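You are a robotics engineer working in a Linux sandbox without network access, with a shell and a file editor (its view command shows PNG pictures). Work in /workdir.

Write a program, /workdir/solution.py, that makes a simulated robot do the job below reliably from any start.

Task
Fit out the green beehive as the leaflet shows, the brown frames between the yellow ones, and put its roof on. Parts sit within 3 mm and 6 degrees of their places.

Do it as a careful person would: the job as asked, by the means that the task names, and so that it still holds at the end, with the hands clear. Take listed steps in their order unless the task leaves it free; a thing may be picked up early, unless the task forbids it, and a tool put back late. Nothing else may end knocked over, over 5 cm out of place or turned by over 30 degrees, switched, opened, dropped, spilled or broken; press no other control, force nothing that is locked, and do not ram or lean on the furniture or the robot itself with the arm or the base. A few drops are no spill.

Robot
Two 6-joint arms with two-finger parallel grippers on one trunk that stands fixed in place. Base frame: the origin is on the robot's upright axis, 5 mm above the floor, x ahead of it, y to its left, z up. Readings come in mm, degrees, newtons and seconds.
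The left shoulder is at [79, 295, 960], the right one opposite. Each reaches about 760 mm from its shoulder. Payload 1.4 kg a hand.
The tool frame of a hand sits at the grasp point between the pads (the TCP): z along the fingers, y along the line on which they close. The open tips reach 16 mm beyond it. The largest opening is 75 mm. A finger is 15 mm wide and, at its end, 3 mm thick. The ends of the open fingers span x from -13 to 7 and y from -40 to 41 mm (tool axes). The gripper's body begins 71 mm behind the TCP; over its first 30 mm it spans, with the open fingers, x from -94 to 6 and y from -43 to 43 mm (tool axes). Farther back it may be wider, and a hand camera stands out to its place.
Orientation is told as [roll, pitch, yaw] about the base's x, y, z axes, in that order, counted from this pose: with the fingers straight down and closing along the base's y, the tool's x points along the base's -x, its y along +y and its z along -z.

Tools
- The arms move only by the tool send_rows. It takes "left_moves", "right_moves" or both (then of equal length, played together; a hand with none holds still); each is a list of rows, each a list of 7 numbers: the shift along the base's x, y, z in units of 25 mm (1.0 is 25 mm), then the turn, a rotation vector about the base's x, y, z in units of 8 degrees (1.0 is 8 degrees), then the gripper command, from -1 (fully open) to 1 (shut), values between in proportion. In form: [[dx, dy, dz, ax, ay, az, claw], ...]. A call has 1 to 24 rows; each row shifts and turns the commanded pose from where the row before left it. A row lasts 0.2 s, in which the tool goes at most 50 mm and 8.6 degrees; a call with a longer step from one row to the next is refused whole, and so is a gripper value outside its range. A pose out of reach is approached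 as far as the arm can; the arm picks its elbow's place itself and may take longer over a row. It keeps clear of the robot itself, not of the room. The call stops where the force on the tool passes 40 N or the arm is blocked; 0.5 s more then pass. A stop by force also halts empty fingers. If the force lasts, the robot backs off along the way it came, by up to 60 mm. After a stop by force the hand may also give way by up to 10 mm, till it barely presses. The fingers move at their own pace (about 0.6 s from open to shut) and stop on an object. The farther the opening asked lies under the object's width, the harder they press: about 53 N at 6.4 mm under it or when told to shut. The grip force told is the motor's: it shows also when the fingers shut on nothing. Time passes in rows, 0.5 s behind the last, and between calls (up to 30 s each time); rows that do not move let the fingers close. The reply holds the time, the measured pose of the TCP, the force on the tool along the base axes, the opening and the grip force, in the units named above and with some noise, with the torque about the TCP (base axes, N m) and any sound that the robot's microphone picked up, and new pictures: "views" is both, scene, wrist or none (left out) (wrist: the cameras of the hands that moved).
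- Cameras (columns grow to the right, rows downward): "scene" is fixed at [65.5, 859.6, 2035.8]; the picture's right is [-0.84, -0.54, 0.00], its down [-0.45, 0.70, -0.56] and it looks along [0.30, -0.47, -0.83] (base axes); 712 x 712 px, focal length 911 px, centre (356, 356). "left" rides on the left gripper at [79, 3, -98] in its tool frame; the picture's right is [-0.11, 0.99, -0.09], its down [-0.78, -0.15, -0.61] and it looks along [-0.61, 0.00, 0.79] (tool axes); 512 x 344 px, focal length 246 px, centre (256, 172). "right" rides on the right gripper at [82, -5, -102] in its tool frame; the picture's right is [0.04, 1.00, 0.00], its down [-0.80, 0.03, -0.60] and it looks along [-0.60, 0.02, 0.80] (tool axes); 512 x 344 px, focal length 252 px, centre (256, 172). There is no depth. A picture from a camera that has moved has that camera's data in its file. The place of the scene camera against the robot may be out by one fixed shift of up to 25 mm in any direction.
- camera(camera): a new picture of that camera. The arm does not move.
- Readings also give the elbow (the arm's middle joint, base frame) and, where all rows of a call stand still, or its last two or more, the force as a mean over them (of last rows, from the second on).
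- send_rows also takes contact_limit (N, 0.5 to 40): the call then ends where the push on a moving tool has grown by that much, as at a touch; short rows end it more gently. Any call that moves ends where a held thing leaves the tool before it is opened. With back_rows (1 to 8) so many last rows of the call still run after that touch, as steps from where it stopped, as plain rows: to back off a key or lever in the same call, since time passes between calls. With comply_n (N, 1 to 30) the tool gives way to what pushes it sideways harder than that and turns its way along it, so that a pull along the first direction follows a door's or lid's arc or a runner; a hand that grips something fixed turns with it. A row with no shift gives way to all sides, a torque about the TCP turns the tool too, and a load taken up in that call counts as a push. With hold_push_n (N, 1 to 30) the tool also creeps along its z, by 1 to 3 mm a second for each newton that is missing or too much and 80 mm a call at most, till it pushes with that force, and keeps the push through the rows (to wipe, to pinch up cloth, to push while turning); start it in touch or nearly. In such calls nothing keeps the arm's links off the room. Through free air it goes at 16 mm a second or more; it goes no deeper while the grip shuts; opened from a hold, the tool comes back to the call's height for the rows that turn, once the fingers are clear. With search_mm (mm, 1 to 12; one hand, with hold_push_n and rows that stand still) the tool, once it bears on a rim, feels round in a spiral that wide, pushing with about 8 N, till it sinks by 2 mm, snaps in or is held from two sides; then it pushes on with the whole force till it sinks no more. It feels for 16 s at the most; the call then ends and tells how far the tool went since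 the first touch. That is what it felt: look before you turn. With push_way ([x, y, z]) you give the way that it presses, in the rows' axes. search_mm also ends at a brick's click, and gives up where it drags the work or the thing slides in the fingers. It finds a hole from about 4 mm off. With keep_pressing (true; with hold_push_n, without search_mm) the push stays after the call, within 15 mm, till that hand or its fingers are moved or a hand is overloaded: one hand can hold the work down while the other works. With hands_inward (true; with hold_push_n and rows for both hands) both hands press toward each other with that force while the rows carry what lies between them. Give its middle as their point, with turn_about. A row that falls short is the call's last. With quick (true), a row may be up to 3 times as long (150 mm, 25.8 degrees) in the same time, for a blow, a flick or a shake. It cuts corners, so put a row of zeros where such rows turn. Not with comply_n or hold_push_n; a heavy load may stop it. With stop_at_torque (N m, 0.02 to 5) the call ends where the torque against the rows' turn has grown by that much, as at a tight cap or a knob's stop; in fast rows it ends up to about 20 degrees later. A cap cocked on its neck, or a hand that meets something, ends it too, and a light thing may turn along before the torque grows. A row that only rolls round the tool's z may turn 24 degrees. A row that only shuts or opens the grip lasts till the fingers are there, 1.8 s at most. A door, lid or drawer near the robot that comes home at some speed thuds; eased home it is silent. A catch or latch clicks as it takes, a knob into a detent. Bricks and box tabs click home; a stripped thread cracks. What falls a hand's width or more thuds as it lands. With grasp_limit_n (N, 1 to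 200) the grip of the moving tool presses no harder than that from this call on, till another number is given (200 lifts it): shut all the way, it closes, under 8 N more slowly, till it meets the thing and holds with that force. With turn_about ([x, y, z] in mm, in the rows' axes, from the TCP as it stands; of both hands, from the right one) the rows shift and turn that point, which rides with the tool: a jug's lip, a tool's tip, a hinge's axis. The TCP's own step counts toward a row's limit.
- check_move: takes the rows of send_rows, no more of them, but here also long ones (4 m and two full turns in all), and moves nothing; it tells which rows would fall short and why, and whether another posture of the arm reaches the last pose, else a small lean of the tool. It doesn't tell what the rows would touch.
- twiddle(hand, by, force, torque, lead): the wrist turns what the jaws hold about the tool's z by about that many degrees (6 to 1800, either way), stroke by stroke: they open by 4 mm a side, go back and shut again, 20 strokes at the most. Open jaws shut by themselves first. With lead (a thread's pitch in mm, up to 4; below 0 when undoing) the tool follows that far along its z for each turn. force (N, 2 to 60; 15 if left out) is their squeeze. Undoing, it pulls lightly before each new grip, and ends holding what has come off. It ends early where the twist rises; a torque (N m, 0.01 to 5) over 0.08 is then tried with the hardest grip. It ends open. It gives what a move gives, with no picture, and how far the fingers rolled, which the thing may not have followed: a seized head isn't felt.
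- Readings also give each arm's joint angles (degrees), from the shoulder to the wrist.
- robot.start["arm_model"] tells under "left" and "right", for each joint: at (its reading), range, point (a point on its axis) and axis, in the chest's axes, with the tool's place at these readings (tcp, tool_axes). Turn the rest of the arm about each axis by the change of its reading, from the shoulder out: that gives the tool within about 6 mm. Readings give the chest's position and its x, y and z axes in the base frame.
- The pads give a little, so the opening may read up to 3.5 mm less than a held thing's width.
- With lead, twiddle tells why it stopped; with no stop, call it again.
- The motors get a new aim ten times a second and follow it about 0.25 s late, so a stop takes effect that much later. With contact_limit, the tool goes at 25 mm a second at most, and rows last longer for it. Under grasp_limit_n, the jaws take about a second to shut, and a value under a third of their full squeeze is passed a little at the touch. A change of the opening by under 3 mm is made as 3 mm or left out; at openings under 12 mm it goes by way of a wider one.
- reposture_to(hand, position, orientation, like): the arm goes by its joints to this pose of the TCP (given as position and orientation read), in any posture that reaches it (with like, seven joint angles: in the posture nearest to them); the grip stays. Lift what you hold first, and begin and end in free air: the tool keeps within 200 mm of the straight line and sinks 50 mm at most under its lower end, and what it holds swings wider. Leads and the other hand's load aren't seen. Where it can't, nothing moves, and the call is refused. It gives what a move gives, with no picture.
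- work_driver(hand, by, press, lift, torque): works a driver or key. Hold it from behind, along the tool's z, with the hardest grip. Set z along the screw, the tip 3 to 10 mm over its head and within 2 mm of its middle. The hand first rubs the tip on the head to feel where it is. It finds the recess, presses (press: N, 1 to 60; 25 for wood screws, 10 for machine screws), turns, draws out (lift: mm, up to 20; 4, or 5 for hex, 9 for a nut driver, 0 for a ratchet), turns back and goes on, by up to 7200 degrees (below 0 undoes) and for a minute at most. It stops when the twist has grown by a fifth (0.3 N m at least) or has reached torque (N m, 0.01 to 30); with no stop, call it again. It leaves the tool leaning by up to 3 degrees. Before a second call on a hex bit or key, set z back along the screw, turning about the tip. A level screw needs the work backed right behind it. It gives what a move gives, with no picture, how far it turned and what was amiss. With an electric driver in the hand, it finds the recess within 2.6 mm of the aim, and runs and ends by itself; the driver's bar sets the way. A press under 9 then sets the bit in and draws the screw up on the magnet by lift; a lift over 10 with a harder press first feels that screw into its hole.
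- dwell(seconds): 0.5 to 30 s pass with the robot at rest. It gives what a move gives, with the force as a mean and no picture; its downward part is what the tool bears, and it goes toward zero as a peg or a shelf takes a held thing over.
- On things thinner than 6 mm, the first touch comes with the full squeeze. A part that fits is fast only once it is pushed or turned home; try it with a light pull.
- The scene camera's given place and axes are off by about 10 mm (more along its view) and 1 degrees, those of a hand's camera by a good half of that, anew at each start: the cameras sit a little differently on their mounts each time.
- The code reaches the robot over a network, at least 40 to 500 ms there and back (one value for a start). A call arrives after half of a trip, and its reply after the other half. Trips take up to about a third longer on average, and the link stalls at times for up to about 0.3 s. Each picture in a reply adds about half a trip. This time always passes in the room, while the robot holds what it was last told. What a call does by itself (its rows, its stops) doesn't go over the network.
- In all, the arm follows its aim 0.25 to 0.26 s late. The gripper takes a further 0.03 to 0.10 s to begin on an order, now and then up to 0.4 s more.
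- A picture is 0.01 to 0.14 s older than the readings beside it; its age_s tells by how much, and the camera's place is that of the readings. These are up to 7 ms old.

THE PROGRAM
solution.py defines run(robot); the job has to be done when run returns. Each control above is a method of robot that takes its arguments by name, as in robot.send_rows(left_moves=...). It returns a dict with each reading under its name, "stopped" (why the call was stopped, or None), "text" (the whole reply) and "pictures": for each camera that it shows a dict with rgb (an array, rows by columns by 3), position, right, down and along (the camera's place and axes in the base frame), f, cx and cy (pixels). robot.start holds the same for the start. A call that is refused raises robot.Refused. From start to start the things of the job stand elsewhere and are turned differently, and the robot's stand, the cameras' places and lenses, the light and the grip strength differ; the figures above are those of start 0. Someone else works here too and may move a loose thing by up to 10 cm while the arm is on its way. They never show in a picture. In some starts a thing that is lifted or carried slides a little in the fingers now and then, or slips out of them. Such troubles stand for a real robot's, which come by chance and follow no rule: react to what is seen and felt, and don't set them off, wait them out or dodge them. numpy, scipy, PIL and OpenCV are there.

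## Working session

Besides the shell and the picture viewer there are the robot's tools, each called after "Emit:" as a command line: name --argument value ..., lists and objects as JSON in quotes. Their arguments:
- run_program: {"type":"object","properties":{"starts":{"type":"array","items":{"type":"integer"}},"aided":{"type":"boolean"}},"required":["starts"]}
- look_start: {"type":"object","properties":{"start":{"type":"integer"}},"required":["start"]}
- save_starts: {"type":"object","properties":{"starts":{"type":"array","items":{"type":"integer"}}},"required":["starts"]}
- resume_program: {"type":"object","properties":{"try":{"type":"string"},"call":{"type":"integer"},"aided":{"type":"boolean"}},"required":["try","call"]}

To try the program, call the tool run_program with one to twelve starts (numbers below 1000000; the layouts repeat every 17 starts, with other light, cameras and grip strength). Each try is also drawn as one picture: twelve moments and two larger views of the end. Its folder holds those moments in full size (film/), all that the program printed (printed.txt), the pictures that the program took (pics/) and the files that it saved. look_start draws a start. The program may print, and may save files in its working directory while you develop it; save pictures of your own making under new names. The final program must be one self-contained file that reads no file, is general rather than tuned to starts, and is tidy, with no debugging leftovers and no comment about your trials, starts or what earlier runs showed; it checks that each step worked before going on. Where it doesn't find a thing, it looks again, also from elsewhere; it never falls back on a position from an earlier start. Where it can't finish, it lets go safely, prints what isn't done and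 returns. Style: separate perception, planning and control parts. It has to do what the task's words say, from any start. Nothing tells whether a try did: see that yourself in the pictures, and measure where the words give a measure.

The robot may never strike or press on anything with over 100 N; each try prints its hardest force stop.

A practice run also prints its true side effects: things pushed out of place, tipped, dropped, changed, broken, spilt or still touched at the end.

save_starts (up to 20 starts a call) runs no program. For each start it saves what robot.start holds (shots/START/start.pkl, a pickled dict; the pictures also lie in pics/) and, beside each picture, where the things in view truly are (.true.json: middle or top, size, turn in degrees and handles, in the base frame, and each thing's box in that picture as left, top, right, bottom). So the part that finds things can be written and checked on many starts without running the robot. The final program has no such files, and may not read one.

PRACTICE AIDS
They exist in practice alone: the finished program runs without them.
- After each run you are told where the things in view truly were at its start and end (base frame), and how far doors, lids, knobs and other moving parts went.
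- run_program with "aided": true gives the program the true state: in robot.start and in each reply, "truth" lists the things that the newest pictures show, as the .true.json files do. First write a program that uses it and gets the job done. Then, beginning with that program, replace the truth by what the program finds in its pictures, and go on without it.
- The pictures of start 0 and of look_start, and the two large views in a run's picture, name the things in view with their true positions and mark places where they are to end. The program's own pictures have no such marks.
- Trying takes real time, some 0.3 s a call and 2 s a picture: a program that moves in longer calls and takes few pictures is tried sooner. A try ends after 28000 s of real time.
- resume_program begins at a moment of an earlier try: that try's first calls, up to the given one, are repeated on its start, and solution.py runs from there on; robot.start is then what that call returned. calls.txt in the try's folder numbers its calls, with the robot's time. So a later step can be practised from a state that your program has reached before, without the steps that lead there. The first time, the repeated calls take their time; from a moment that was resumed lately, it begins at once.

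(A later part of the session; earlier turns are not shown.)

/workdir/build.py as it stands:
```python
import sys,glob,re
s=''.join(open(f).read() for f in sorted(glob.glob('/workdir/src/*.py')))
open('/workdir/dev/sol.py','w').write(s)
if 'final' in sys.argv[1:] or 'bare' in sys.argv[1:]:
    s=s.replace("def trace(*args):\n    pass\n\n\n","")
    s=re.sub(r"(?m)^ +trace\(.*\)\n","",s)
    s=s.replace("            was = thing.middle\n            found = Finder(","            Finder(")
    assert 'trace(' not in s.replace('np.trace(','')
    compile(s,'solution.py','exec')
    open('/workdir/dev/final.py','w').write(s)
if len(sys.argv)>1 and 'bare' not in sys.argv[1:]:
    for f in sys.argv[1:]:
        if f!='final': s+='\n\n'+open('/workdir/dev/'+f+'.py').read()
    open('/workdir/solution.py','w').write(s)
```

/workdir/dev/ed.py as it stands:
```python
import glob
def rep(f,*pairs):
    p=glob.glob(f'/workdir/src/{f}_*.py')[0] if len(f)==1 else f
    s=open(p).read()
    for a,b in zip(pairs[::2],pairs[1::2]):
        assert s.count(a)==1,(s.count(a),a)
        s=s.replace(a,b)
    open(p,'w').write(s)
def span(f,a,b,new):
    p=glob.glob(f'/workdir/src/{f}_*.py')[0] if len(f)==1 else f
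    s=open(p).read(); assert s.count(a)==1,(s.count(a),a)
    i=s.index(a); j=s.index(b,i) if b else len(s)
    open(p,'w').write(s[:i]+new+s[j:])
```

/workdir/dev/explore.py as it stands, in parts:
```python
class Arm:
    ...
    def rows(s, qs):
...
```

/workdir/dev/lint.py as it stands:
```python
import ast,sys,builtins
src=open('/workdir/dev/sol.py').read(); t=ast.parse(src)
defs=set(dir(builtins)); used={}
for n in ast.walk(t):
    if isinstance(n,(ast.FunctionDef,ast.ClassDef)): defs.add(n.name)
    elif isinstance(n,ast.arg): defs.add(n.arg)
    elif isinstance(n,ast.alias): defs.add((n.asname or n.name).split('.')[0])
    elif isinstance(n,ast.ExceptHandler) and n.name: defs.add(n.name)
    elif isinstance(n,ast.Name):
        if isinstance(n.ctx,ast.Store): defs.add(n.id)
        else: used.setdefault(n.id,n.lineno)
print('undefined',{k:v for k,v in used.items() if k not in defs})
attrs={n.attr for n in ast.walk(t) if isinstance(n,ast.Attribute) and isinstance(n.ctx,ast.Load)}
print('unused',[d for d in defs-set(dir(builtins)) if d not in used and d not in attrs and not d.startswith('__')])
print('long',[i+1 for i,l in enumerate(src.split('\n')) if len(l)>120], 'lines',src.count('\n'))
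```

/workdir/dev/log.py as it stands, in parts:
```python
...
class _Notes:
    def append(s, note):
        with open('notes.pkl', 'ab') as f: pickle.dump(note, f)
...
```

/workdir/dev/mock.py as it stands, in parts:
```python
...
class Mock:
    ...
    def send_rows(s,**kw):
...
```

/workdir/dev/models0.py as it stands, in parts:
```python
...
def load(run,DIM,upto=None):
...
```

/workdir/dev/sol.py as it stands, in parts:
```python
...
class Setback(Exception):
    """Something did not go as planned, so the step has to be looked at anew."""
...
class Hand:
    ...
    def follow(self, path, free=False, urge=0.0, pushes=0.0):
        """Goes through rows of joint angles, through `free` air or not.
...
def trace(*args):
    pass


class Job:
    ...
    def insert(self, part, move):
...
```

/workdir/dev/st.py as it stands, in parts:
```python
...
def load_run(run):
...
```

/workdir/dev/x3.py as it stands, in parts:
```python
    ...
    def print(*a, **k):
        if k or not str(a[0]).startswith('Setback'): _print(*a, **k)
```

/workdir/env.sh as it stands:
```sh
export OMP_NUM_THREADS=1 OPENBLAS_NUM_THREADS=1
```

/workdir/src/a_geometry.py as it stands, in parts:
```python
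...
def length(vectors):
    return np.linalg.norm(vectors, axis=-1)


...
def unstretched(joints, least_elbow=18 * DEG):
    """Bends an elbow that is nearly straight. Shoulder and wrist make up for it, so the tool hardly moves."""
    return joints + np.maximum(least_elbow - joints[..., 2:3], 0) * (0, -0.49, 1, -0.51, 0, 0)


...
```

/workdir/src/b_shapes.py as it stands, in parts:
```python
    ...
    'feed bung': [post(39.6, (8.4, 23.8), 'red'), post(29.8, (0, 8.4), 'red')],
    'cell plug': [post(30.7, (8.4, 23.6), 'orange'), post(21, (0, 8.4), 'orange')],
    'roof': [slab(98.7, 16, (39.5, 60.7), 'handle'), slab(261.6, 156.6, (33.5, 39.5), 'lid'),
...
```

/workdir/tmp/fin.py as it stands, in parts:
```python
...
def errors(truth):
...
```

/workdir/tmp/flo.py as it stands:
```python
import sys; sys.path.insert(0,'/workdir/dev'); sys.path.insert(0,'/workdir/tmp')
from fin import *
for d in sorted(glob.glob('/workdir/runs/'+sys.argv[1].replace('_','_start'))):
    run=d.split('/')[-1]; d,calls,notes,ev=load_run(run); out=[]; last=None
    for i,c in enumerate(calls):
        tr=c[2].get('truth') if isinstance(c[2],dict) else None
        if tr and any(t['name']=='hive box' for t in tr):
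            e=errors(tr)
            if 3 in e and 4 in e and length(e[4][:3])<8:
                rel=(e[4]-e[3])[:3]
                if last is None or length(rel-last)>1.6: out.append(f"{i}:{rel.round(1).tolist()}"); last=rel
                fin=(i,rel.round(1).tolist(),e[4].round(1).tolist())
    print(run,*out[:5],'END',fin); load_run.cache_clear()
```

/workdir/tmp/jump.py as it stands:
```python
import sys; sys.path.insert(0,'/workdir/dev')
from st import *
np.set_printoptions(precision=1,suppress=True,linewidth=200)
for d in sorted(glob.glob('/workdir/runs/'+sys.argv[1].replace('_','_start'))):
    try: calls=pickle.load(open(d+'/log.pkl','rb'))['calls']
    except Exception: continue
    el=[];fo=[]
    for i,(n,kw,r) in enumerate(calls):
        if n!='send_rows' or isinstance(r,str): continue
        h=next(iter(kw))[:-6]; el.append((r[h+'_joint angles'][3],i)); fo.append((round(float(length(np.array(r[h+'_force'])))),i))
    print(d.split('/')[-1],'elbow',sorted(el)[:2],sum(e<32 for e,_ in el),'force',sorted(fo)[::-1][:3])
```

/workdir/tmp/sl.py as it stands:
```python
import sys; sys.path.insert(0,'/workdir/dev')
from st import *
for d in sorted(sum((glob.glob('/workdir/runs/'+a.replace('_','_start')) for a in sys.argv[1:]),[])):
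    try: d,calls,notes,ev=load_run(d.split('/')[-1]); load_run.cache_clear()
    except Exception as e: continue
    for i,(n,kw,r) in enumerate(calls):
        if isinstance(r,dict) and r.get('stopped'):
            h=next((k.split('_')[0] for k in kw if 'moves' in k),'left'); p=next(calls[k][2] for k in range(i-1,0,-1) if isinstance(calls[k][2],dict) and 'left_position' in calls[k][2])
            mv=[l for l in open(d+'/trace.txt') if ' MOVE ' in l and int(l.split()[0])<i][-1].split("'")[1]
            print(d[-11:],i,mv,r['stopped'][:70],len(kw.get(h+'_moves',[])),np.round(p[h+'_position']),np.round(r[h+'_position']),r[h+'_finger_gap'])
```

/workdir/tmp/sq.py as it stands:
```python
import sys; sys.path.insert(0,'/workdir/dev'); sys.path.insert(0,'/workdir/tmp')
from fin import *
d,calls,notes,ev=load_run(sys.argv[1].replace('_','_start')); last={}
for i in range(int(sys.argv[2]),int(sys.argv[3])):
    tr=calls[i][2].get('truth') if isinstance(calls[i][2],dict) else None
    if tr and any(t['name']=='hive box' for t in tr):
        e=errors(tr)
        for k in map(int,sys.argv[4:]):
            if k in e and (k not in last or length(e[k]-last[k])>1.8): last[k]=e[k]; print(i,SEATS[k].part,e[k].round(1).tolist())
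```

```bash
cd /workdir; . ./env.sh; grep -l "bung does not sit\|plug does not sit" runs/*/printed.txt; cat tmp/bp.py | head -20; python tmp/bp.py 028_157 947 959 12; python tmp/bp.py 028_160 804 816 12; python - <<'E'
import sys; sys.path.insert(0,'/workdir/dev')
from st import *
np.set_printoptions(precision=2,suppress=True,linewidth=200)
for run,idx in (('028_start157',(951,952,955)),('028_start160',(807,808,809))):
    d,calls,notes,ev=load_run(run)
    for i in idx:
        c=calls[i]; rows=np.array(next(iter(c[1].values()))); print(i,(np.cumsum(rows[:,2])*25).round(1),c[2].get('heard'),[(t['name'][:5],t['centre'],t.get('tilt')) for t in c[2]['truth'] if t['name'] in('feed bung','crown board')])
E
```

```text
runs/015_start59/printed.txt
runs/018_start63/printed.txt
runs/018_start71/printed.txt
runs/019_start65/printed.txt
runs/019_start76/printed.txt
runs/021_start90/printed.txt
runs/028_start157/printed.txt
runs/028_start160/printed.txt
# per call: reading, force, true part/crown offsets in hive frame.  run a b seatindex
import sys; sys.path.insert(0,'/workdir/tmp')
from fin import *
np.set_printoptions(precision=1,suppress=True,linewidth=200)
run=sys.argv[1].replace('_','_start'); d='/workdir/runs/'+run; calls=pickle.load(open(d+'/log.pkl','rb'))['calls']; k=int(sys.argv[4])
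T={}
for l in open(d+'/trace.txt'):
    if l.split()[0].isdigit(): T.setdefault(int(l.split()[0]),[]).append(' '.join(l.split()[1:3]))
for i in range(int(sys.argv[2]),int(sys.argv[3])+1):
    n,kw,r=calls[i]
    t=r.get('truth'); e=errors(t) if t and any(x['name']=='hive box' for x in t) else {}
    if n=='send_rows':
        h=list(kw)[0].split('_')[0]
        print(i,len(kw[h+'_moves']),np.array(r[h+'_position']),np.array(r[h+'_orientation']),'F',np.array(r[h+'_force']),r[h+'_finger_gap'],'|',e[k][[0,1,2,4]] if k in e else '',e[10][[2,4]] if 10 in e else '',*T.get(i,''))
    elif i in T: print(i,'   ',e[k][[0,1,2,4]] if k in e else '',e[10][[2,4]] if 10 in e else '',*T[i])
947 2 [541.7 -21.1 913.2] [  4.7 -30.3  32.8] F [1.3 0.7 0.1] 30.2 | [-0.2  2.3 15.5  2. ] [0.8 0. ]
948 2 [539.1 -22.7 908.7] [  4.6 -29.5  32.9] F [-0.7 -0.9 -1.6] 30.2 | [ 0.6 -1.2 11.5  2. ] [0.8 0. ]
949 2 [540.3 -20.9 910.4] [  4.9 -29.9  32.4] F [ 0.   0.3 -0.8] 30.2 | [ 0.1  0.1 11.5  2. ] [0.8 0. ]
950 2 [540.4 -21.2 910.3] [  4.7 -29.9  32.8] F [-0.1 -0.2 -0.4] 30.2 | [ 0.1  0.1 11.5  2. ] [0.8 0. ] lined [-0.1
951 4 [540.9 -20.9 904.9] [  4.7 -29.3  32.8] F [-2.1 -1.3 -1.2] 30.2 | [0.4 1.  7.5 2. ] [0.8 0. ]
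952 4 [540.1 -21.4 909.5] [  4.7 -29.3  32.8] F [2.1 2.1 0.5] 30.2 | [ 0.1  0.1 10.5  2. ] [2.8 1. ]
954     [ 0.1  0.1 10.5  2. ] [2.8 1. ] stroke [-0.9
955 24 [540.5 -24.2 900.5] [  4.9 -29.6  32.3] F [-3.1 -0.5  1.7] 30.2 | [ 1.  -0.2  3.5  2. ] [0.8 0. ]
957     [ 1.  -0.2  3.5  2. ] [0.8 0. ] home 2.5
958 24 [540.8 -24.1 898.8] [  4.6 -28.9  32.5] F [-2.9 -1.3  0.5] 30.2 | [ 1.  -0.2  1.5  3. ] [0.8 0. ]
804 2 [561.6  18.1 925. ] [  1.3 -34.1 -24.6] F [ 2.9 -1.5 -0.1] 31.5 | [ 0.1 -1.9  9.1  3. ] [0.3 0. ]
805 2 [563.7  16.9 928.3] [  1.3 -34.9 -24.8] F [ 0.  -0.1 -1.1] 31.5 | [ 0.8  0.2 12.1  2. ] [0.3 0. ]
806 2 [561.4  18.9 926.6] [  1.4 -34.1 -24.8] F [ 1.8 -1.4 -0.9] 31.5 | [ 0.1 -1.9 11.1  3. ] [0.3 0. ]
807 2 [563.2  16.8 930.3] [  1.2 -35.1 -24.6] F [ 1.1 -0.7 -1.3] 31.5 | [ 0.8  0.2 14.1  2. ] [0.3 0. ] lined [0.2
808 4 [561.9  17.6 922.3] [  1.3 -34.2 -24.7] F [-0.7 -0.1  1.4] 31.5 | [-0.  -0.9  8.1  3. ] [0.3 0. ]
809 4 [562.4  17.7 921.6] [  1.3 -34.2 -24.7] F [-0.3 -0.4  3.3] 31.5 | [-0.  -0.9  7.1  3. ] [0.3 0. ]
811     [-0.  -0.9  7.1  3. ] [0.3 0. ] stroke [-0.3
812 24 [560.3  16.2 919.2] [  1.2 -35.4 -25.2] F [-0.5  1.7 -0.5] 31.5 | [-0.  -0.9  4.1  1. ] [0.3 0. ]
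814     [-0.  -0.9  4.1  1. ] [0.3 0. ] home 2.5
815 24 [560.   16.3 916.1] [  1.1 -35.1 -25.3] F [-3.3  2.3  1.3] 31.5 | [ 0.1 -1.9  2.1  2. ] [0.3 0. ]
951 [-23.4 -26.2 -29.  -29. ] None [('crown', [563.0, -71.0, 885.0], 0), ('feed ', [620.0, -135.0, 884.0], 0)]
952 [14.7 28.1 28.5 28.5] None [('crown', [563.0, -71.0, 887.0], 1), ('feed ', [620.0, -136.0, 884.0], 1)]
955 [-20.6 -27.   -8.7 -10.6 -12.2 -28.2 -31.3 -17.7 -19.6 -21.5 -23.1 -39.6 -40.  -25.3 -26.  -26.5 -40.9 -42.2 -42.1 -26.7 -26.7 -26.7 -42.4 -42.4] None [('crown', [563.0, -71.0, 885.0], 0), ('feed ', [620.0, -73.0, 893.0], 180)]
807 [8.9 8.9] None [('crown', [555.0, -40.0, 899.0], 0), ('feed ', [575.0, -127.0, 897.0], 0)]
808 [-27.3 -31.2 -35.  -35. ] None [('crown', [554.0, -39.0, 899.0], 0), ('feed ', [569.0, -108.0, 907.0], 0)]
809 [ 0.2 -1.9 -4.  -4. ] None [('crown', [554.0, -39.0, 899.0], 0), ('feed ', [569.0, -108.0, 907.0], 0)]
```

```bash
cd /workdir; . ./env.sh; cat > tmp/pop.py <<'E'
import sys; sys.path.insert(0,'/workdir/tmp')
from fin import *
N=0
for d in sorted(glob.glob('/workdir/runs/'+sys.argv[1].replace('_','_start'))):
    try: calls=pickle.load(open(d+'/log.pkl','rb'))['calls']; T=[l.split() for l in open(d+'/trace.txt') if l.split() and l.split()[0].isdigit()]
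    except Exception: continue
    s=next((int(t[0]) for t in T if t[1:4]==['SEATED','feed','bung']),None)
    if s is None or 'truth' not in calls[0][2]: continue
    N+=1; was=None
    m=max(int(t[0]) for t in T if t[1]=='MOVE' and int(t[0])<s)
    pushes=[t[2] for t in T if t[1]=='home' and m<int(t[0])<s]
    for i in range(s-6,len(calls)):
        tr=calls[i][2].get('truth') if isinstance(calls[i][2],dict) else None
        if tr and any(t['name']=='hive box' for t in tr):
            e=errors(tr)
            if 11 in e and 10 in e:
                rel=(e[11]-e[10])[:3]
                if length(rel)<3: was=rel
                elif was is not None and length(rel)>6:
                    nx=next(t for t in T if int(t[0])>=i)
                    print(d.split('/')[-1],i-s,'was',was.round(1),'now',rel.round(),pushes,' '.join(nx[1:3])); break
print(N)
E
python tmp/pop.py '0*_*'
```

```text
015_start52 81 was [ 0.3 -0.3 -0.3] now [-2. -1. -7.] ['[1.0'] shifted? hive
015_start54 94 was [-0.8  0.4  0.6] now [ 1. 22. 18.] ['[-0.0'] lined [-1.
015_start59 16 was [-1.   0.2 -0.3] now [-1. -1. 26.] ['[0.1'] lifted [0.9
018_start63 72 was [ 0.  -0.2 -1.3] now [ 20. -47.  13.] ['None'] lined [-0.3
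018_start65 -3 was [ 0.3 -0.1  2.6] now [-0.  6.  8.] ['None'] examine 0.54/80
018_start71 53 was [ 0.1  0.5 -0.4] now [-60.  12.  14.] ['None'] lined [0.4
019_start70 39 was [-0.6 -0.1 -0.3] now [ 0.  1. 10.] ['5', '5'] home 5
019_start76 19 was [-0.7 -0.8  1.7] now [-3. -0. 31.] ['5', '5'] lifted [0.4
019_start77 -3 was [0.  0.3 1.7] now [-115.   82. -140.] ['5', '5'] HEARD/STOPPED thud
028_start157 40 was [ 0.7 -0.6 -1.4] now [-58.  22.  10.] [] home 2.5
028_start160 42 was [ 0.4  0.4 -0.3] now [-17.  -7.  10.] ['2.5', '6'] stroke [-0.3
95
```

```bash
cd /workdir; . ./env.sh; cat > tmp/pq.py <<'E'
import sys; sys.path.insert(0,'/workdir/tmp')
from fin import *
for d in sorted(glob.glob('/workdir/runs/'+sys.argv[1].replace('_','_start'))):
    calls=pickle.load(open(d+'/log.pkl','rb'))['calls']; out=[]; k=None
    for l in open(d+'/trace.txt'):
        t=l.split()
        if len(t)<2: continue
        if t[1]=='MOVE': k=11 if "'feed bung'" in l else 12 if "'cell plug'" in l else None; out+=['|']*bool(k)
        elif k and t[1] in('stroke','home','SEATED'):
            i=int(t[0]); z='?'
            for j in range(i,i-3,-1):
                tr=calls[j][2].get('truth'); e=errors(tr) if tr and any(x['name']=='hive box' for x in tr) else {}
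                if k in e: z=f'{e[k][2]:.0f}'; break
            out.append({'stroke':'s','home':'','SEATED':'='}[t[1]]+z)
            if t[1]=='SEATED': k=None
    print(d[-3:],*out)
E
python tmp/pq.py '02[68]_*'; grep -n -A12 "def plug\|def bung\|'feed bung'" src/b_shapes.py | head -40
```

```text
113 | | s4 1 =1 | s11 s4 1 =1
117 | | s6 4 2 1 =1 | s7 5 3 1 =1
129 | s2 0 =0 | s3 0 =0
130 | s5 1 =1 | s5 1 =1
131 | s3 0 =0 | s6 0 =0
132 | s3 =1 | s8 4 1 =1
133 | | s3 3 2 2 2 1 =1 | s9 s4 1 1 =1
134 | s7 4 2 =2 | s4 1 =-0
135 | s7 3 1 =1 | s2 =1
136 | s2 =1 | s7 4 1 =1
137 | s8 5 3 1 =1 | s7 6 3 1 =1
138 | s9 6 4 2 =2 | s11 s10 2 =1
148 | s3 0 =0 | s6 0 =0
151 | s9 9 2 1 =1 | s2 1 =-0
152 | s4 2 0 =0 | s2 =1
153 | s5 1 =1 | s8 6 4 1 =1
154 | s7 4 1 =1 | s7 4 1 =1
155 | s9 2 =1 | s3 2 =1
156 | s3 1 =1 | s2 1 =1
157 | s9 s14 s1 =1 | s10 3 1 =1 | | s8 3 1 =1
158 | s1 =0 | s9 9 s9 9 s9 s7 3 1 0 =0
159 | s9 4 1 =1 | s5 1 =1
160 | s2 1 1 =-0 | s7 4 2 1 =1 | s2 1 =-0
161 | s2 1 =-0 | s8 5 1 =1
218:    'feed bung': [post(39.6, (8.4, 23.8), 'red'), post(29.8, (0, 8.4), 'red')],
219-    'cell plug': [post(30.7, (8.4, 23.6), 'orange'), post(21, (0, 8.4), 'orange')],
220-    'roof': [slab(98.7, 16, (39.5, 60.7), 'handle'), slab(261.6, 156.6, (33.5, 39.5), 'lid'),
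221-             slab(262, 156.8, (0, 33.5), 'green')],
222-}.items()}
```

```bash
cd /workdir; . ./env.sh; cat > tmp/th.py <<'E'
import sys; sys.path.insert(0,'/workdir/tmp')
from fin import *
R=[];n=0
for d in sorted(glob.glob('/workdir/runs/'+sys.argv[1].replace('_','_start'))):
    L=pickle.load(open(d+'/log.pkl','rb')); calls=L['calls']
    for e in L['events']:
        if e[1].startswith('lined') and e[2]>0:
            i=e[0]; n+=1
            if calls[i+2][0]=='send_rows' and calls[i+1][0]=='send_rows':
                h=list(calls[i+1][1])[0][:-6]; j=max(k for k in range(i+1) if calls[k][0]=='send_rows')
                P=[np.array(calls[k][2][h+'_position']) for k in (j,i+1,i+2)]
                R.append((e[2],(P[1]-P[0])[2],(P[2]-P[1])[2],length((P[2]-P[1])[:2])))
R=np.array(R); print(n,len(R),'second dz hist',np.histogram(R[:,2],[-20,-6,-4,-2,-.5,.5,2,4,20])[0],'lateral',np.percentile(R[:,3],[50,90]).round(1))
print(R[R[:,2]>1].round(1).tolist())
E
python tmp/th.py '02[5678]_*'
```

```text
1474 479 second dz hist [ 30  55  58  82 232  17   3   2] lateral [0.5 1.7]
[[11.0, -6.6, 1.8, 1.0], [10.0, -7.6, 1.9, 2.6], [12.0, -6.0, 3.3, 0.8], [13.0, -5.6, 2.3, 0.4], [11.0, -10.4, 1.5, 0.4], [11.0, -4.2, 5.9, 1.0], [12.0, -5.4, 4.6, 0.9], [3.0, -9.1, 1.7, 0.8], [10.0, -8.4, 1.6, 1.6], [10.0, -10.9, 1.7, 1.7], [12.0, -4.5, 2.2, 0.4]]
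```

```bash
cd /workdir; . ./env.sh; cd dev; python - <<'E'
from ed import rep
rep('g','''            rest = (goal - self.hand.joints) * (stroke != 0)
            self.hand.follow(self.hand.joints + np.linspace(0, rest, 4)[1:], urge=urge)
''','''            rest = goal - self.hand.joints
            self.hand.follow(self.hand.joints + np.linspace(0, rest * (rest * stroke > 0), 4)[1:], urge=urge)
''')
E
cd ..; python build.py log tr; python dev/lint.py; cp -r src bak/src_v15; sed -n 1,40p src/a_geometry.py
```

```text
undefined {}
unused ['_', 'args']
long [] lines 3159
"""Fit out the model beehive as its leaflet shows, and put the roof on.

The file has five parts:
  models      the geometry of the robot and of the kit,
  perception  one Kalman filter over the arms' errors and all poses, fed by edges in the pictures,
  planning    grasps, hand-overs, viewpoints and paths that touch nothing,
  control     arm motion that allows for the friction in the joints,
  the job     the leaflet's steps, each checked before the next.

Lengths are in mm and angles in radians unless a name says otherwise. Poses are 4 x 4 matrices and
twists are (shift, rotation vector). The world frame has the base's axes, with z = 0 on the table top.
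"""
import itertools
from collections import Counter
from contextlib import contextmanager, suppress
from dataclasses import dataclass, replace
from functools import partial
from types import SimpleNamespace

import cv2
import numpy as np
from scipy.linalg import block_diag
from scipy.spatial import ConvexHull
from scipy.spatial.transform import Rotation

# ======================================================================================================
# Models: poses
# ======================================================================================================

DEG = np.pi / 180
X, Y, Z = np.eye(3)
BOTH_WAYS = (-1, 1)


def placed(position=(0, 0, 0), rotation=np.eye(3)):
    position, rotation = np.asarray(position, float), np.asarray(rotation, float)
    pose = np.zeros(np.broadcast_shapes(position.shape[:-1], rotation.shape[:-2]) + (4, 4))
    pose[..., :3, :3], pose[..., :3, 3], pose[..., 3, 3] = rotation, position, 1
    return pose
```

```bash
cd /workdir; . ./env.sh; cd dev; python - <<'E'
from ed import rep
rep('g','''            reply = self.robot.send_rows(**{self.name + '_moves': rows[some].tolist()})
''','''            try:
                reply = self.robot.send_rows(**{self.name + '_moves': rows[some].tolist()})
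            except self.robot.Refused as refusal:
                raise Setback(f'the {self.name} arm may not move so: {refusal}') from refusal
''')
E
cd ..; python build.py log tr; python dev/lint.py; rm -r bak/src_v15; cp -r src bak/src_v15; timeout 400 python dev/mock.py 3 2>&1 | tail -1
```

```text
undefined {}
unused ['_', 'args']
long [] lines 3162
3 calls 404 pics 324 open 0 72
```

Emit:
run_program --starts '[162,163,164,165,166,167,168,169,170,171,172,173]' --aided true

```text
start 162: the program ran to its end; ended at 1528 s after 934 calls; force stops 0; side effects: none; picture: runs/029_start162/film.png
truly, at the start (base frame, mm): hive box middle [550.0, -103.0, 824.0], turned -98.0 degrees; honey frame middle [498.0, -335.0, 826.0], turned 76.0 degrees; brood frame middle [508.0, -296.0, 826.0], turned 76.0 degrees; brood frame middle [469.0, -452.0, 826.0], turned 76.0 degrees; honey frame middle [479.0, -413.0, 826.0], turned 76.0 degrees; queen excluder middle [488.0, -374.0, 820.0], turned -105.0 degrees; syrup feeder middle [609.0, 170.0, 793.0], turned -102.0 degrees; cork float middle [329.0, 158.0, 789.0], turned 171.0 degrees; crown board middle [293.0, -385.0, 763.0], turned -101.0 degrees; cell plug middle [271.0, -201.0, 762.0], turned -110.0 degrees; feed bung middle [337.0, -74.0, 762.0], turned -128.0 degrees; hive roof middle [500.0, 346.0, 782.0], turned -22.0 degrees; entrance slide middle [470.0, 178.0, 787.0], turned -1.0 degrees; vent slide middle [414.0, 179.0, 787.0], turned -1.0 degrees; landing board middle [317.0, 31.0, 761.0], turned -136.0 degrees; frame rest middle [488.0, -374.0, 811.0], turned -104.0 degrees
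truly, at the end (base frame, mm): hive box middle [550.0, -103.0, 824.0], turned -98.0 degrees; hive roof middle [565.0, -105.0, 920.0], turned 82.0 degrees; entrance slide middle [488.0, -41.0, 804.0], turned -98.0 degrees; vent slide middle [472.0, -151.0, 804.0], turned -98.0 degrees; landing board middle [474.0, -38.0, 769.0], turned -98.0 degrees; frame rest middle [488.0, -374.0, 811.0], turned -104.0 degrees; slide holder middle [438.0, 187.0, 763.0], turned 1.0 degrees
Setback: the feeder is not where it was.
calls 935 cpu 248 rss 241

start 163: the program ran to its end; ended at 1560 s after 992 calls; force stops 0; side effects: none; picture: runs/029_start163/film.png
truly, at the start (base frame, mm): hive box middle [526.0, -90.0, 810.0], turned -105.0 degrees; honey frame middle [502.0, -384.0, 811.0], turned 109.0 degrees; brood frame middle [541.0, -493.0, 811.0], turned 109.0 degrees; brood frame middle [528.0, -457.0, 811.0], turned 109.0 degrees; honey frame middle [489.0, -348.0, 811.0], turned 109.0 degrees; queen excluder middle [515.0, -420.0, 806.0], turned 109.0 degrees; syrup feeder middle [605.0, 106.0, 780.0], turned -98.0 degrees; cork float middle [451.0, 123.0, 776.0], turned -97.0 degrees; crown board middle [315.0, -383.0, 750.0], turned -91.0 degrees; cell plug middle [370.0, -234.0, 750.0], turned -63.0 degrees; feed bung middle [309.0, -139.0, 750.0], turned -92.0 degrees; hive roof middle [521.0, 297.0, 769.0], turned -30.0 degrees; entrance slide middle [348.0, 94.0, 773.0], turned -102.0 degrees; vent slide middle [360.0, 150.0, 773.0], turned -102.0 degrees; landing board middle [317.0, -2.0, 748.0], turned -106.0 degrees; frame rest middle [515.0, -420.0, 796.0], turned -71.0 degrees
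truly, at the end (base frame, mm): hive box middle [526.0, -89.0, 810.0], turned -106.0 degrees; hive roof middle [541.0, -93.0, 902.0], turned -106.0 degrees; entrance slide middle [474.0, -22.0, 790.0], turned -106.0 degrees; vent slide middle [446.0, -125.0, 790.0], turned -106.0 degrees; landing board middle [461.0, -18.0, 756.0], turned -105.0 degrees; frame rest middle [515.0, -420.0, 796.0], turned -71.0 degrees; slide holder middle [358.0, 122.0, 751.0], turned -100.0 degrees
calls 993 cpu 227 rss 241

start 164: the program ran to its end; ended at 1846 s after 1016 calls; force stops 0; side effects: none; picture: runs/029_start164/film.png
truly, at the start (base frame, mm): hive box middle [570.0, -90.0, 816.0], turned -94.0 degrees; honey frame middle [530.0, -384.0, 818.0], turned -123.0 degrees; brood frame middle [552.0, -350.0, 818.0], turned 57.0 degrees; brood frame middle [486.0, -451.0, 818.0], turned 57.0 degrees; honey frame middle [464.0, -485.0, 818.0], turned 57.0 degrees; queen excluder middle [508.0, -418.0, 812.0], turned 57.0 degrees; syrup feeder middle [689.0, 107.0, 785.0], turned -111.0 degrees; cork float middle [367.0, 93.0, 781.0], turned -21.0 degrees; crown board middle [305.0, -343.0, 755.0], turned -106.0 degrees; cell plug middle [356.0, -154.0, 754.0], turned -99.0 degrees; feed bung middle [336.0, -74.0, 754.0], turned -97.0 degrees; hive roof middle [623.0, 298.0, 774.0], turned -27.0 degrees; entrance slide middle [452.0, 174.0, 778.0], turned 146.0 degrees; vent slide middle [500.0, 142.0, 778.0], turned 146.0 degrees; landing board middle [415.0, -5.0, 752.0], turned -98.0 degrees; frame rest middle [508.0, -418.0, 803.0], turned -123.0 degrees
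truly, at the end (base frame, mm): hive box middle [540.0, -104.0, 816.0], turned -94.0 degrees; hive roof middle [558.0, -106.0, 912.0], turned 86.0 degrees; entrance slide middle [473.0, -46.0, 796.0], turned -94.0 degrees; vent slide middle [465.0, -158.0, 796.0], turned -94.0 degrees; landing board middle [459.0, -46.0, 761.0], turned -94.0 degrees; frame rest middle [508.0, -418.0, 803.0], turned -123.0 degrees
calls 1017 cpu 268 rss 240

start 165: the program ran to its end; ended at 1973 s after 1011 calls; force stops 0; side effects: none; picture: runs/029_start165/film.png
truly, at the start (base frame, mm): hive box middle [522.0, 79.0, 816.0], turned -73.0 degrees; honey frame middle [593.0, -148.0, 817.0], turned 111.0 degrees; brood frame middle [607.0, -185.0, 817.0], turned 111.0 degrees; brood frame middle [650.0, -296.0, 817.0], turned -69.0 degrees; honey frame middle [635.0, -259.0, 817.0], turned -69.0 degrees; queen excluder middle [621.0, -222.0, 811.0], turned 111.0 degrees; syrup feeder middle [384.0, 273.0, 785.0], turned 72.0 degrees; cork float middle [535.0, 312.0, 781.0], turned 81.0 degrees; crown board middle [412.0, -230.0, 754.0], turned -77.0 degrees; cell plug middle [306.0, 15.0, 754.0], turned -87.0 degrees; feed bung middle [312.0, -90.0, 754.0], turned -116.0 degrees; hive roof middle [432.0, 514.0, 773.0], turned 17.0 degrees; entrance slide middle [284.0, 216.0, 778.0], turned -79.0 degrees; vent slide middle [273.0, 278.0, 778.0], turned -79.0 degrees; landing board middle [329.0, 104.0, 752.0], turned -85.0 degrees; slide holder middle [284.0, 248.0, 755.0], turned -79.0 degrees
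truly, at the end (base frame, mm): hive box middle [522.0, 79.0, 816.0], turned -73.0 degrees; hive roof middle [537.0, 84.0, 910.0], turned -73.0 degrees; entrance slide middle [440.0, 109.0, 795.0], turned -73.0 degrees; vent slide middle [471.0, 4.0, 795.0], turned -73.0 degrees; landing board middle [427.0, 105.0, 761.0], turned -73.0 degrees; slide holder middle [284.0, 247.0, 755.0], turned -78.0 degrees
calls 1012 cpu 312 rss 237

start 166: the program ran to its end; ended at 1951 s after 950 calls; force stops 0; side effects: none; picture: runs/029_start166/film.png
truly, at the start (base frame, mm): hive box middle [470.0, 195.0, 805.0], turned -70.0 degrees; honey frame middle [601.0, -32.0, 807.0], turned 134.0 degrees; brood frame middle [575.0, -6.0, 807.0], turned 134.0 degrees; brood frame middle [652.0, -86.0, 807.0], turned 134.0 degrees; honey frame middle [677.0, -113.0, 807.0], turned 134.0 degrees; queen excluder middle [626.0, -59.0, 801.0], turned 134.0 degrees; syrup feeder middle [247.0, 282.0, 776.0], turned 15.0 degrees; cork float middle [350.0, 340.0, 773.0], turned -80.0 degrees; crown board middle [436.0, -172.0, 748.0], turned -65.0 degrees; cell plug middle [294.0, 18.0, 748.0], turned -68.0 degrees; feed bung middle [407.0, -17.0, 748.0], turned -95.0 degrees; hive roof middle [318.0, 467.0, 766.0], turned 15.0 degrees; entrance slide middle [448.0, 374.0, 771.0], turned -166.0 degrees; vent slide middle [506.0, 388.0, 771.0], turned -166.0 degrees; landing board middle [324.0, 97.0, 746.0], turned -91.0 degrees; slide holder middle [478.0, 376.0, 750.0], turned -166.0 degrees
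truly, at the end (base frame, mm): hive box middle [470.0, 195.0, 805.0], turned -70.0 degrees; hive roof middle [485.0, 201.0, 893.0], turned -70.0 degrees; entrance slide middle [392.0, 218.0, 786.0], turned -70.0 degrees; vent slide middle [428.0, 122.0, 786.0], turned -70.0 degrees; landing board middle [380.0, 214.0, 754.0], turned -70.0 degrees; slide holder middle [480.0, 376.0, 750.0], turned -164.0 degrees
calls 951 cpu 264 rss 236

start 167: the program ran to its end; ended at 1359 s after 908 calls; force stops 0; side effects: none; picture: runs/029_start167/film.png
truly, at the start (base frame, mm): hive box middle [539.0, -72.0, 812.0], turned -85.0 degrees; honey frame middle [499.0, -342.0, 814.0], turned 79.0 degrees; brood frame middle [492.0, -379.0, 814.0], turned 79.0 degrees; brood frame middle [471.0, -489.0, 814.0], turned -101.0 degrees; honey frame middle [478.0, -452.0, 814.0], turned -101.0 degrees; queen excluder middle [485.0, -416.0, 808.0], turned 79.0 degrees; syrup feeder middle [617.0, 106.0, 783.0], turned -87.0 degrees; cork float middle [501.0, 201.0, 779.0], turned -122.0 degrees; crown board middle [294.0, -402.0, 755.0], turned -100.0 degrees; cell plug middle [280.0, -177.0, 754.0], turned -85.0 degrees; feed bung middle [327.0, -124.0, 754.0], turned -118.0 degrees; hive roof middle [634.0, 286.0, 772.0], turned -28.0 degrees; entrance slide middle [368.0, 92.0, 777.0], turned -102.0 degrees; vent slide middle [381.0, 154.0, 777.0], turned -102.0 degrees; landing board middle [337.0, -37.0, 753.0], turned -101.0 degrees; frame rest middle [485.0, -416.0, 799.0], turned -101.0 degrees
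truly, at the end (base frame, mm): hive box middle [540.0, -70.0, 812.0], turned -86.0 degrees; hive roof middle [555.0, -70.0, 901.0], turned -86.0 degrees; entrance slide middle [471.0, -26.0, 793.0], turned -86.0 degrees; vent slide middle [478.0, -129.0, 793.0], turned -86.0 degrees; landing board middle [458.0, -27.0, 761.0], turned -86.0 degrees; frame rest middle [485.0, -416.0, 799.0], turned -101.0 degrees
calls 909 cpu 244 rss 239

start 168: the program ran to its end; ended at 1877 s after 1165 calls; force stops 0; side effects: none; picture: runs/029_start168/film.png
truly, at the start (base frame, mm): hive box middle [521.0, -52.0, 797.0], turned -143.0 degrees; honey frame middle [472.0, -329.0, 798.0], turned 80.0 degrees; brood frame middle [454.0, -434.0, 798.0], turned 80.0 degrees; brood frame middle [478.0, -294.0, 798.0], turned 80.0 degrees; honey frame middle [460.0, -399.0, 798.0], turned 80.0 degrees; queen excluder middle [466.0, -364.0, 793.0], turned 80.0 degrees; syrup feeder middle [694.0, 21.0, 769.0], turned -141.0 degrees; cork float middle [593.0, 129.0, 766.0], turned -105.0 degrees; crown board middle [269.0, -345.0, 742.0], turned -152.0 degrees; cell plug middle [304.0, -177.0, 742.0], turned -106.0 degrees; feed bung middle [335.0, -70.0, 742.0], turned -133.0 degrees; hive roof middle [719.0, 221.0, 759.0], turned -34.0 degrees; entrance slide middle [477.0, 186.0, 764.0], turned -125.0 degrees; vent slide middle [442.0, 135.0, 764.0], turned -125.0 degrees; landing board middle [378.0, 20.0, 741.0], turned -124.0 degrees; frame rest middle [466.0, -364.0, 785.0], turned -100.0 degrees
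truly, at the end (base frame, mm): hive box middle [521.0, -53.0, 797.0], turned -142.0 degrees; hive roof middle [529.0, -65.0, 881.0], turned -142.0 degrees; entrance slide middle [520.0, 25.0, 778.0], turned -142.0 degrees; vent slide middle [443.0, -35.0, 778.0], turned -142.0 degrees; landing board middle [513.0, 34.0, 748.0], turned -142.0 degrees; frame rest middle [466.0, -364.0, 785.0], turned -100.0 degrees
calls 1166 cpu 348 rss 243

start 169: the program ran to its end; ended at 1827 s after 1064 calls; force stops 0; side effects: none; picture: runs/029_start169/film.png
truly, at the start (base frame, mm): hive box middle [523.0, 147.0, 817.0], turned -63.0 degrees; honey frame middle [696.0, -106.0, 818.0], turned 83.0 degrees; brood frame middle [708.0, 0.0, 818.0], turned 83.0 degrees; brood frame middle [704.0, -35.0, 818.0], turned 83.0 degrees; honey frame middle [692.0, -141.0, 818.0], turned 83.0 degrees; queen excluder middle [700.0, -70.0, 813.0], turned 83.0 degrees; syrup feeder middle [529.0, 362.0, 789.0], turned -87.0 degrees; cork float middle [370.0, 393.0, 785.0], turned -89.0 degrees; crown board middle [488.0, -131.0, 762.0], turned -65.0 degrees; cell plug middle [369.0, 50.0, 762.0], turned -85.0 degrees; feed bung middle [389.0, -2.0, 762.0], turned -32.0 degrees; hive roof middle [413.0, 567.0, 779.0], turned 18.0 degrees; entrance slide middle [318.0, 237.0, 784.0], turned -84.0 degrees; vent slide middle [312.0, 295.0, 784.0], turned -84.0 degrees; landing board middle [365.0, 127.0, 760.0], turned -64.0 degrees; slide holder middle [320.0, 267.0, 763.0], turned -84.0 degrees
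truly, at the end (base frame, mm): hive box middle [522.0, 147.0, 817.0], turned -63.0 degrees; hive roof middle [534.0, 155.0, 902.0], turned -63.0 degrees; entrance slide middle [444.0, 161.0, 798.0], turned -63.0 degrees; vent slide middle [489.0, 73.0, 798.0], turned -63.0 degrees; landing board middle [433.0, 155.0, 768.0], turned -63.0 degrees; slide holder middle [321.0, 265.0, 763.0], turned -84.0 degrees
Setback: the feeder is not where it was.
Setback: the float does not sit right.
calls 1065 cpu 309 rss 239

start 170: the program ran to its end; ended at 1967 s after 1000 calls; force stops 0; side effects: none; picture: runs/029_start170/film.png
truly, at the start (base frame, mm): hive box middle [517.0, 131.0, 809.0], turned -81.0 degrees; honey frame middle [744.0, -174.0, 810.0], turned -49.0 degrees; brood frame middle [667.0, -84.0, 810.0], turned 131.0 degrees; brood frame middle [693.0, -114.0, 810.0], turned -49.0 degrees; honey frame middle [770.0, -204.0, 810.0], turned -49.0 degrees; queen excluder middle [719.0, -144.0, 805.0], turned 131.0 degrees; syrup feeder middle [315.0, 261.0, 778.0], turned -166.0 degrees; cork float middle [387.0, 362.0, 774.0], turned -70.0 degrees; crown board middle [502.0, -210.0, 748.0], turned -85.0 degrees; cell plug middle [358.0, 66.0, 748.0], turned -65.0 degrees; feed bung middle [371.0, 12.0, 748.0], turned -106.0 degrees; hive roof middle [384.0, 508.0, 767.0], turned 0.0 degrees; entrance slide middle [567.0, 350.0, 772.0], turned -8.0 degrees; vent slide middle [511.0, 360.0, 772.0], turned 152.0 degrees; landing board middle [340.0, 141.0, 746.0], turned -91.0 degrees; slide holder middle [538.0, 360.0, 750.0], turned -8.0 degrees
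truly, at the end (base frame, mm): hive box middle [517.0, 130.0, 809.0], turned -81.0 degrees; hive roof middle [532.0, 134.0, 903.0], turned -81.0 degrees; entrance slide middle [440.0, 171.0, 788.0], turned -81.0 degrees; vent slide middle [457.0, 64.0, 788.0], turned -81.0 degrees; landing board middle [427.0, 169.0, 755.0], turned -82.0 degrees; slide holder middle [539.0, 361.0, 750.0], turned -10.0 degrees
calls 1001 cpu 231 rss 236

start 171: the program ran to its end; ended at 1796 s after 1020 calls; force stops 0; side effects: none; picture: runs/029_start171/film.png
truly, at the start (base frame, mm): hive box middle [589.0, -38.0, 813.0], turned -102.0 degrees; honey frame middle [535.0, -336.0, 814.0], turned 108.0 degrees; brood frame middle [499.0, -223.0, 814.0], turned -73.0 degrees; brood frame middle [511.0, -261.0, 814.0], turned 108.0 degrees; honey frame middle [547.0, -373.0, 814.0], turned 108.0 degrees; queen excluder middle [523.0, -298.0, 808.0], turned 108.0 degrees; syrup feeder middle [612.0, 168.0, 782.0], turned -88.0 degrees; cork float middle [459.0, 168.0, 778.0], turned -104.0 degrees; crown board middle [325.0, -347.0, 752.0], turned -107.0 degrees; cell plug middle [418.0, -129.0, 752.0], turned -93.0 degrees; feed bung middle [351.0, -11.0, 752.0], turned -99.0 degrees; hive roof middle [575.0, 321.0, 771.0], turned -5.0 degrees; entrance slide middle [344.0, 95.0, 775.0], turned -99.0 degrees; vent slide middle [353.0, 157.0, 775.0], turned -99.0 degrees; landing board middle [419.0, 33.0, 750.0], turned -128.0 degrees; frame rest middle [523.0, -298.0, 799.0], turned -72.0 degrees
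truly, at the end (base frame, mm): hive box middle [537.0, -23.0, 813.0], turned -101.0 degrees; hive roof middle [553.0, -27.0, 906.0], turned 79.0 degrees; entrance slide middle [478.0, 41.0, 792.0], turned -101.0 degrees; vent slide middle [457.0, -66.0, 792.0], turned -101.0 degrees; landing board middle [465.0, 43.0, 758.0], turned -101.0 degrees; frame rest middle [522.0, -298.0, 799.0], turned -72.0 degrees; slide holder middle [354.0, 125.0, 752.0], turned -97.0 degrees
Setback: the hive has been moved.
calls 1021 cpu 293 rss 240

start 172: the program ran to its end; ended at 1756 s after 1052 calls; force stops 0; side effects: none; picture: runs/029_start172/film.png
truly, at the start (base frame, mm): hive box middle [528.0, -132.0, 810.0], turned -101.0 degrees; honey frame middle [475.0, -373.0, 812.0], turned 80.0 degrees; brood frame middle [483.0, -332.0, 812.0], turned 80.0 degrees; brood frame middle [454.0, -494.0, 812.0], turned 80.0 degrees; honey frame middle [461.0, -453.0, 812.0], turned 80.0 degrees; queen excluder middle [468.0, -413.0, 806.0], turned 80.0 degrees; syrup feeder middle [384.0, 155.0, 779.0], turned 156.0 degrees; cork float middle [473.0, 120.0, 774.0], turned -98.0 degrees; crown board middle [291.0, -411.0, 747.0], turned -95.0 degrees; cell plug middle [326.0, -230.0, 747.0], turned -131.0 degrees; feed bung middle [366.0, -142.0, 747.0], turned -109.0 degrees; hive roof middle [627.0, 247.0, 767.0], turned -14.0 degrees; entrance slide middle [659.0, 52.0, 771.0], turned -36.0 degrees; vent slide middle [606.0, 90.0, 771.0], turned -36.0 degrees; landing board middle [331.0, -25.0, 745.0], turned -101.0 degrees; frame rest middle [468.0, -413.0, 796.0], turned -100.0 degrees
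truly, at the end (base frame, mm): hive box middle [529.0, -131.0, 810.0], turned -101.0 degrees; hive roof middle [545.0, -135.0, 908.0], turned 79.0 degrees; entrance slide middle [468.0, -65.0, 789.0], turned -101.0 degrees; vent slide middle [447.0, -176.0, 789.0], turned -101.0 degrees; landing board middle [454.0, -62.0, 754.0], turned -101.0 degrees; frame rest middle [468.0, -413.0, 796.0], turned -100.0 degrees
calls 1053 cpu 288 rss 238

start 173: the program ran to its end; ended at 1606 s after 1000 calls; force stops 0; side effects: none; picture: runs/029_start173/film.png
truly, at the start (base frame, mm): hive box middle [561.0, 63.0, 803.0], turned -90.0 degrees; honey frame middle [558.0, -193.0, 805.0], turned 81.0 degrees; brood frame middle [552.0, -231.0, 805.0], turned 81.0 degrees; brood frame middle [534.0, -346.0, 805.0], turned -99.0 degrees; honey frame middle [540.0, -307.0, 805.0], turned -99.0 degrees; queen excluder middle [546.0, -269.0, 799.0], turned 81.0 degrees; syrup feeder middle [419.0, 238.0, 773.0], turned 137.0 degrees; cork float middle [304.0, 218.0, 769.0], turned -167.0 degrees; crown board middle [371.0, -301.0, 744.0], turned -87.0 degrees; cell plug middle [321.0, -5.0, 743.0], turned -85.0 degrees; feed bung middle [383.0, 23.0, 743.0], turned -98.0 degrees; hive roof middle [431.0, 420.0, 762.0], turned 5.0 degrees; entrance slide middle [525.0, 301.0, 767.0], turned -20.0 degrees; vent slide middle [590.0, 304.0, 767.0], turned -179.0 degrees; landing board middle [314.0, 86.0, 742.0], turned -98.0 degrees; frame rest middle [546.0, -269.0, 790.0], turned -99.0 degrees
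truly, at the end (base frame, mm): hive box middle [533.0, 76.0, 803.0], turned -77.0 degrees; hive roof middle [548.0, 80.0, 895.0], turned -77.0 degrees; entrance slide middle [455.0, 110.0, 783.0], turned -77.0 degrees; vent slide middle [479.0, 6.0, 783.0], turned -77.0 degrees; landing board middle [442.0, 107.0, 750.0], turned -77.0 degrees; frame rest middle [546.0, -269.0, 790.0], turned -99.0 degrees
calls 1001 cpu 247 rss 239
```

```bash
cd /workdir; . ./env.sh; python tmp/fin.py '029_*'; python tmp/sl.py '029_*'; python tmp/th.py '029_*'; python tmp/pop.py '029_*'; python tmp/jump.py '029_*' | cut -c1-12,45-; grep -h "shifted? hive\|hauled" runs/029_start171/trace.txt
```

```text
029_start162 934:{} worst (np.float64(2.3), 'feed bung')
029_start163 992:{} worst (np.float64(1.7), 'entrance slide')
029_start164 1016:{} worst (np.float64(2.6), 'feed bung')
029_start165 1011:{} worst (np.float64(2.6), 'honey frame')
029_start166 879:{'cell 12': [-1, -1, 2, 0, 5]} 950:{'cell 12': [-1, -1, 2, 0, 5]} worst (np.float64(2.2), 'cell plug')
029_start167 908:{} worst (np.float64(2.0), 'feed bung')
029_start168 715:{'honey8': [-2, -2, 3, -1, 4]} 873:{} 1165:{} worst (np.float64(1.6), 'vent slide')
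029_start169 831:{'float4': [-1, -3, 0, 0, 0]} 1064:{'float4': [-1, -3, 0, 0, 0]} worst (np.float64(3.0), 'float')
029_start170 1000:{} worst (np.float64(2.1), 'vent slide')
029_start171 1020:{} worst (np.float64(2.2), 'vent slide')
029_start172 1052:{} worst (np.float64(2.0), 'cell plug')
029_start173 1000:{} worst (np.float64(2.5), 'cell plug')
364 104 second dz hist [ 1 12 15 11 65  0  0  0] lateral [0.4 1. ]
[]
12
029_start162] 0 force [(7, 812), (6, 886), (6, 883)]
029_start163] 1 force [(6, 966), (6, 943), (6, 865)]
029_start164] 1 force [(6, 986), (6, 980), (6, 979)]
029_start165] 2 force [(6, 961), (6, 955), (6, 905)]
029_start166] 0 force [(7, 746), (7, 340), (6, 745)]
029_start167] 1 force [(9, 268), (8, 877), (6, 791)]
029_start168)] 1 force [(7, 1027), (7, 399), (6, 1093)]
029_start169] 0 force [(6, 829), (6, 542), (6, 505)]
029_start170] 1 force [(6, 953), (6, 942), (6, 831)]
029_start171] 0 force [(8, 957), (7, 978), (7, 928)]
029_start172] 1 force [(8, 933), (6, 1014), (6, 984)]
029_start173] 1 force [(12, 895), (11, 892), (10, 898)]
51 shifted? hive 2 True [-52.  14.   0.]
```

```bash
cd /workdir; . ./env.sh; sed -n "/MOVE ('cell plug'/,/MOVE ('roof/p" runs/029_start166/trace.txt | cut -c1-140; python tmp/flo.py 029_169; cat > tmp/pt.py <<'E'
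import sys; sys.path.insert(0,'/workdir/tmp')
from fin import *
from collections import Counter
C=Counter()
for d in sorted(glob.glob('/workdir/runs/'+sys.argv[1].replace('_','_start'))):
    calls=pickle.load(open(d+'/log.pkl','rb'))['calls']; last={}
    for c in calls:
        for t in (c[2].get('truth') or []) if isinstance(c[2],dict) else []: last[t['name']]=t.get('tilt',0)
    for n,v in last.items():
        if v>=2: C[n,v]+=1
print(sorted(C.items()))
E
python tmp/pt.py '02[45689]_*'
```

```text
816 MOVE ('cell plug', 'l-0 w30 [0.0 0.0 20.3]', 0.3, 'seat') cpu 242 sim 1625 wall 2157
831    before grasp [-0.8 0.1 -1.1 0.2 -0.2 -0.0] gap 49.7 cell :74/52
834    lifted [-1.2 -0.1 -1.1 0.4 3.6 0.0] gap 29.0 cell :74/32
840 lookout [ 22.  53.  47.  53.  57. -59.]
848     hover 8.1 aim [0. 0.] [0.8 -1.0 12.4] [-0.1 -0.1 0.1] max 12.5 hive:82/342,83/378 cell :66/26,62/15
853     lined [0.1 0.1] [0.5 0.8 11.9] [0.4 0.1 1.2] max 12.1 
857     stroke [0.5 0.4 8.3] [-0.1 0.5 1.1] max 8.5 hive:82/353,83/361 cell :65/23,49/11
860     home 2.5 [-0.6 0.7 4.0] [0.6 -0.0 0.2] max 4.2 hive:81/341,83/352 cell :67/24,52/9
863     home 6 [-1.1 0.7 1.2] [0.6 -0.1 -0.2] max 1.4 hive:82/318,83/329 cell :63/20,64/12
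868 examine 0.79/60 0.78/59
868   SEATED cell plug [0.1 0.9 0.6 -0.1 -0.0 0.0] hive:81/282,83/342 crown:82/66,81/60
879 MOVE ('roof', 'l12 w15 [0.0 0.0 50.8]', 0.7, 'seat') cpu 254 sim 1772 wall 2310
029_start169 386:[-0.9, 0.5, 0.0] 457:[1.3, 0.4, 0.0] 798:[-0.4, 1.3, 1.0] 799:[0.0, 0.0, 2.0] 802:[-1.8, -1.3, 1.0] END (877, [-1.4, -2.7, 0.0], [-1.3, -2.6, -0.2, 0.0, 0.0])
[(('cell plug', 2), 13), (('cell plug', 3), 2), (('cell plug', 5), 1), (('entrance slide', 2), 60), (('feed bung', 2), 1), (('feed bung', 3), 1), (('syrup feeder', 55), 1), (('vent slide', 2), 60)]
```

```bash
cd /workdir; . ./env.sh; python tmp/sq.py 029_168 680 880 8 | tail -8; tmp/t 029_168 690 722 150;  grep -n "honey" runs/029_start168/trace.txt | awk -F'[: ]' '$2>722' | grep -v "hover\|stroke\|home" | cut -c1-170
```

```text
693 honey frame [-2.3, -1.8, 12.9, -1.0, 3.0]
694 honey frame [-2.4, -0.4, 6.9, -1.0, 2.0]
698 honey frame [-2.3, -1.8, 13.9, 0.0, 4.0]
702 honey frame [-4.3, -2.7, 13.9, -1.0, 4.0]
703 honey frame [-3.8, -0.5, 13.9, -1.0, 4.0]
704 honey frame [-3.8, -0.5, 6.9, -1.0, 4.0]
708 honey frame [-3.7, -1.9, 2.9, -1.0, 4.0]
827 honey frame [-0.2, -0.8, -0.1, 0.0, 0.0]
692 hover 6.2 aim [0. 0.] [1.4 -0.3 11.0] [0.1 -1.5 -0.0] max 11.3 hive:81/432,82/334 honey:47/19,72/37
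693 lined [-0.2 -0.1] [-0.1 -0.1 11.7] [0.2 -1.1 0.2] max 12.0 
697 stroke [-0.3 0.3 5.0] [0.8 -1.3 -0.0] max 6.0 hive:82/383,81/335 honey:53/11,79/38
700 hover 6.2 aim [ 0.2 -0. ] [0.8 -0.5 11.5] [0.5 -0.7 0.4] max 12.2 hive:82/447,82/336 honey:48/18,73/31
703 lined [-0.1 0.4] [0.0 0.3 12.4] [0.7 -0.3 0.1] max 13.2 
707 stroke [-0.1 -0.0 4.4] [0.9 -0.1 0.1] max 5.3 hive:82/378,82/334 honey:53/11,80/38
710 coaxed 1 [0.2 -0.7 1.3] [-0.4 0.6 -0.2] max 1.8 hive:82/396,83/330 honey:62/7,60/36
715 examine 0.75/90 0.68/89
715 SEATED honey frame [1.0 1.0 0.3 0.2 0.0 -0.7] hive:81/494,82/358
715 MOVE ('honey frame', 'r56 w16 [0.0 -30.5 93.7]', 13.5, 'l52 w16 [0.0 16.7 93.7]')
164:731    before grasp [0.8 -0.3 -0.4 0.0 0.4 -0.1] gap 32.1 rack:83/555 honey:77/85
165:734    lifted [0.6 0.0 -0.8 -0.1 0.1 -0.1] gap 16.2 honey:70/76
166:751    before grasp [0.4 0.1 0.4 0.3 0.0 -0.3] gap 38.1 honey:84/98
167:756 MOVE ('honey frame', 'l52 w17 [-0.0 16.5 94.0]', 6.9, 'seat') cpu 240 sim 1140 wall 1769
178:799     coaxed 1 [-1.1 3.2 20.5] [1.2 -0.0 -0.4] max 21.6 hive:84/221,78/382 honey:77/17,70/46
182:814     coaxed 1 [-0.6 -1.1 9.0] [-0.5 -0.4 0.3] max 9.5 hive:80/211,80/389 honey:-,75/41
188:830   SEATED honey frame [-0.1 -0.2 -0.0 -0.0 -0.0 -0.2] hive:78/250,80/409
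195:873 sought honey frame 0.68/232 True [597. -14.  74.]
196:873   SEATED honey frame [1.4 0.7 0.2 -0.1 -0.3 0.4] hive:80/417,81/462,80/421
```

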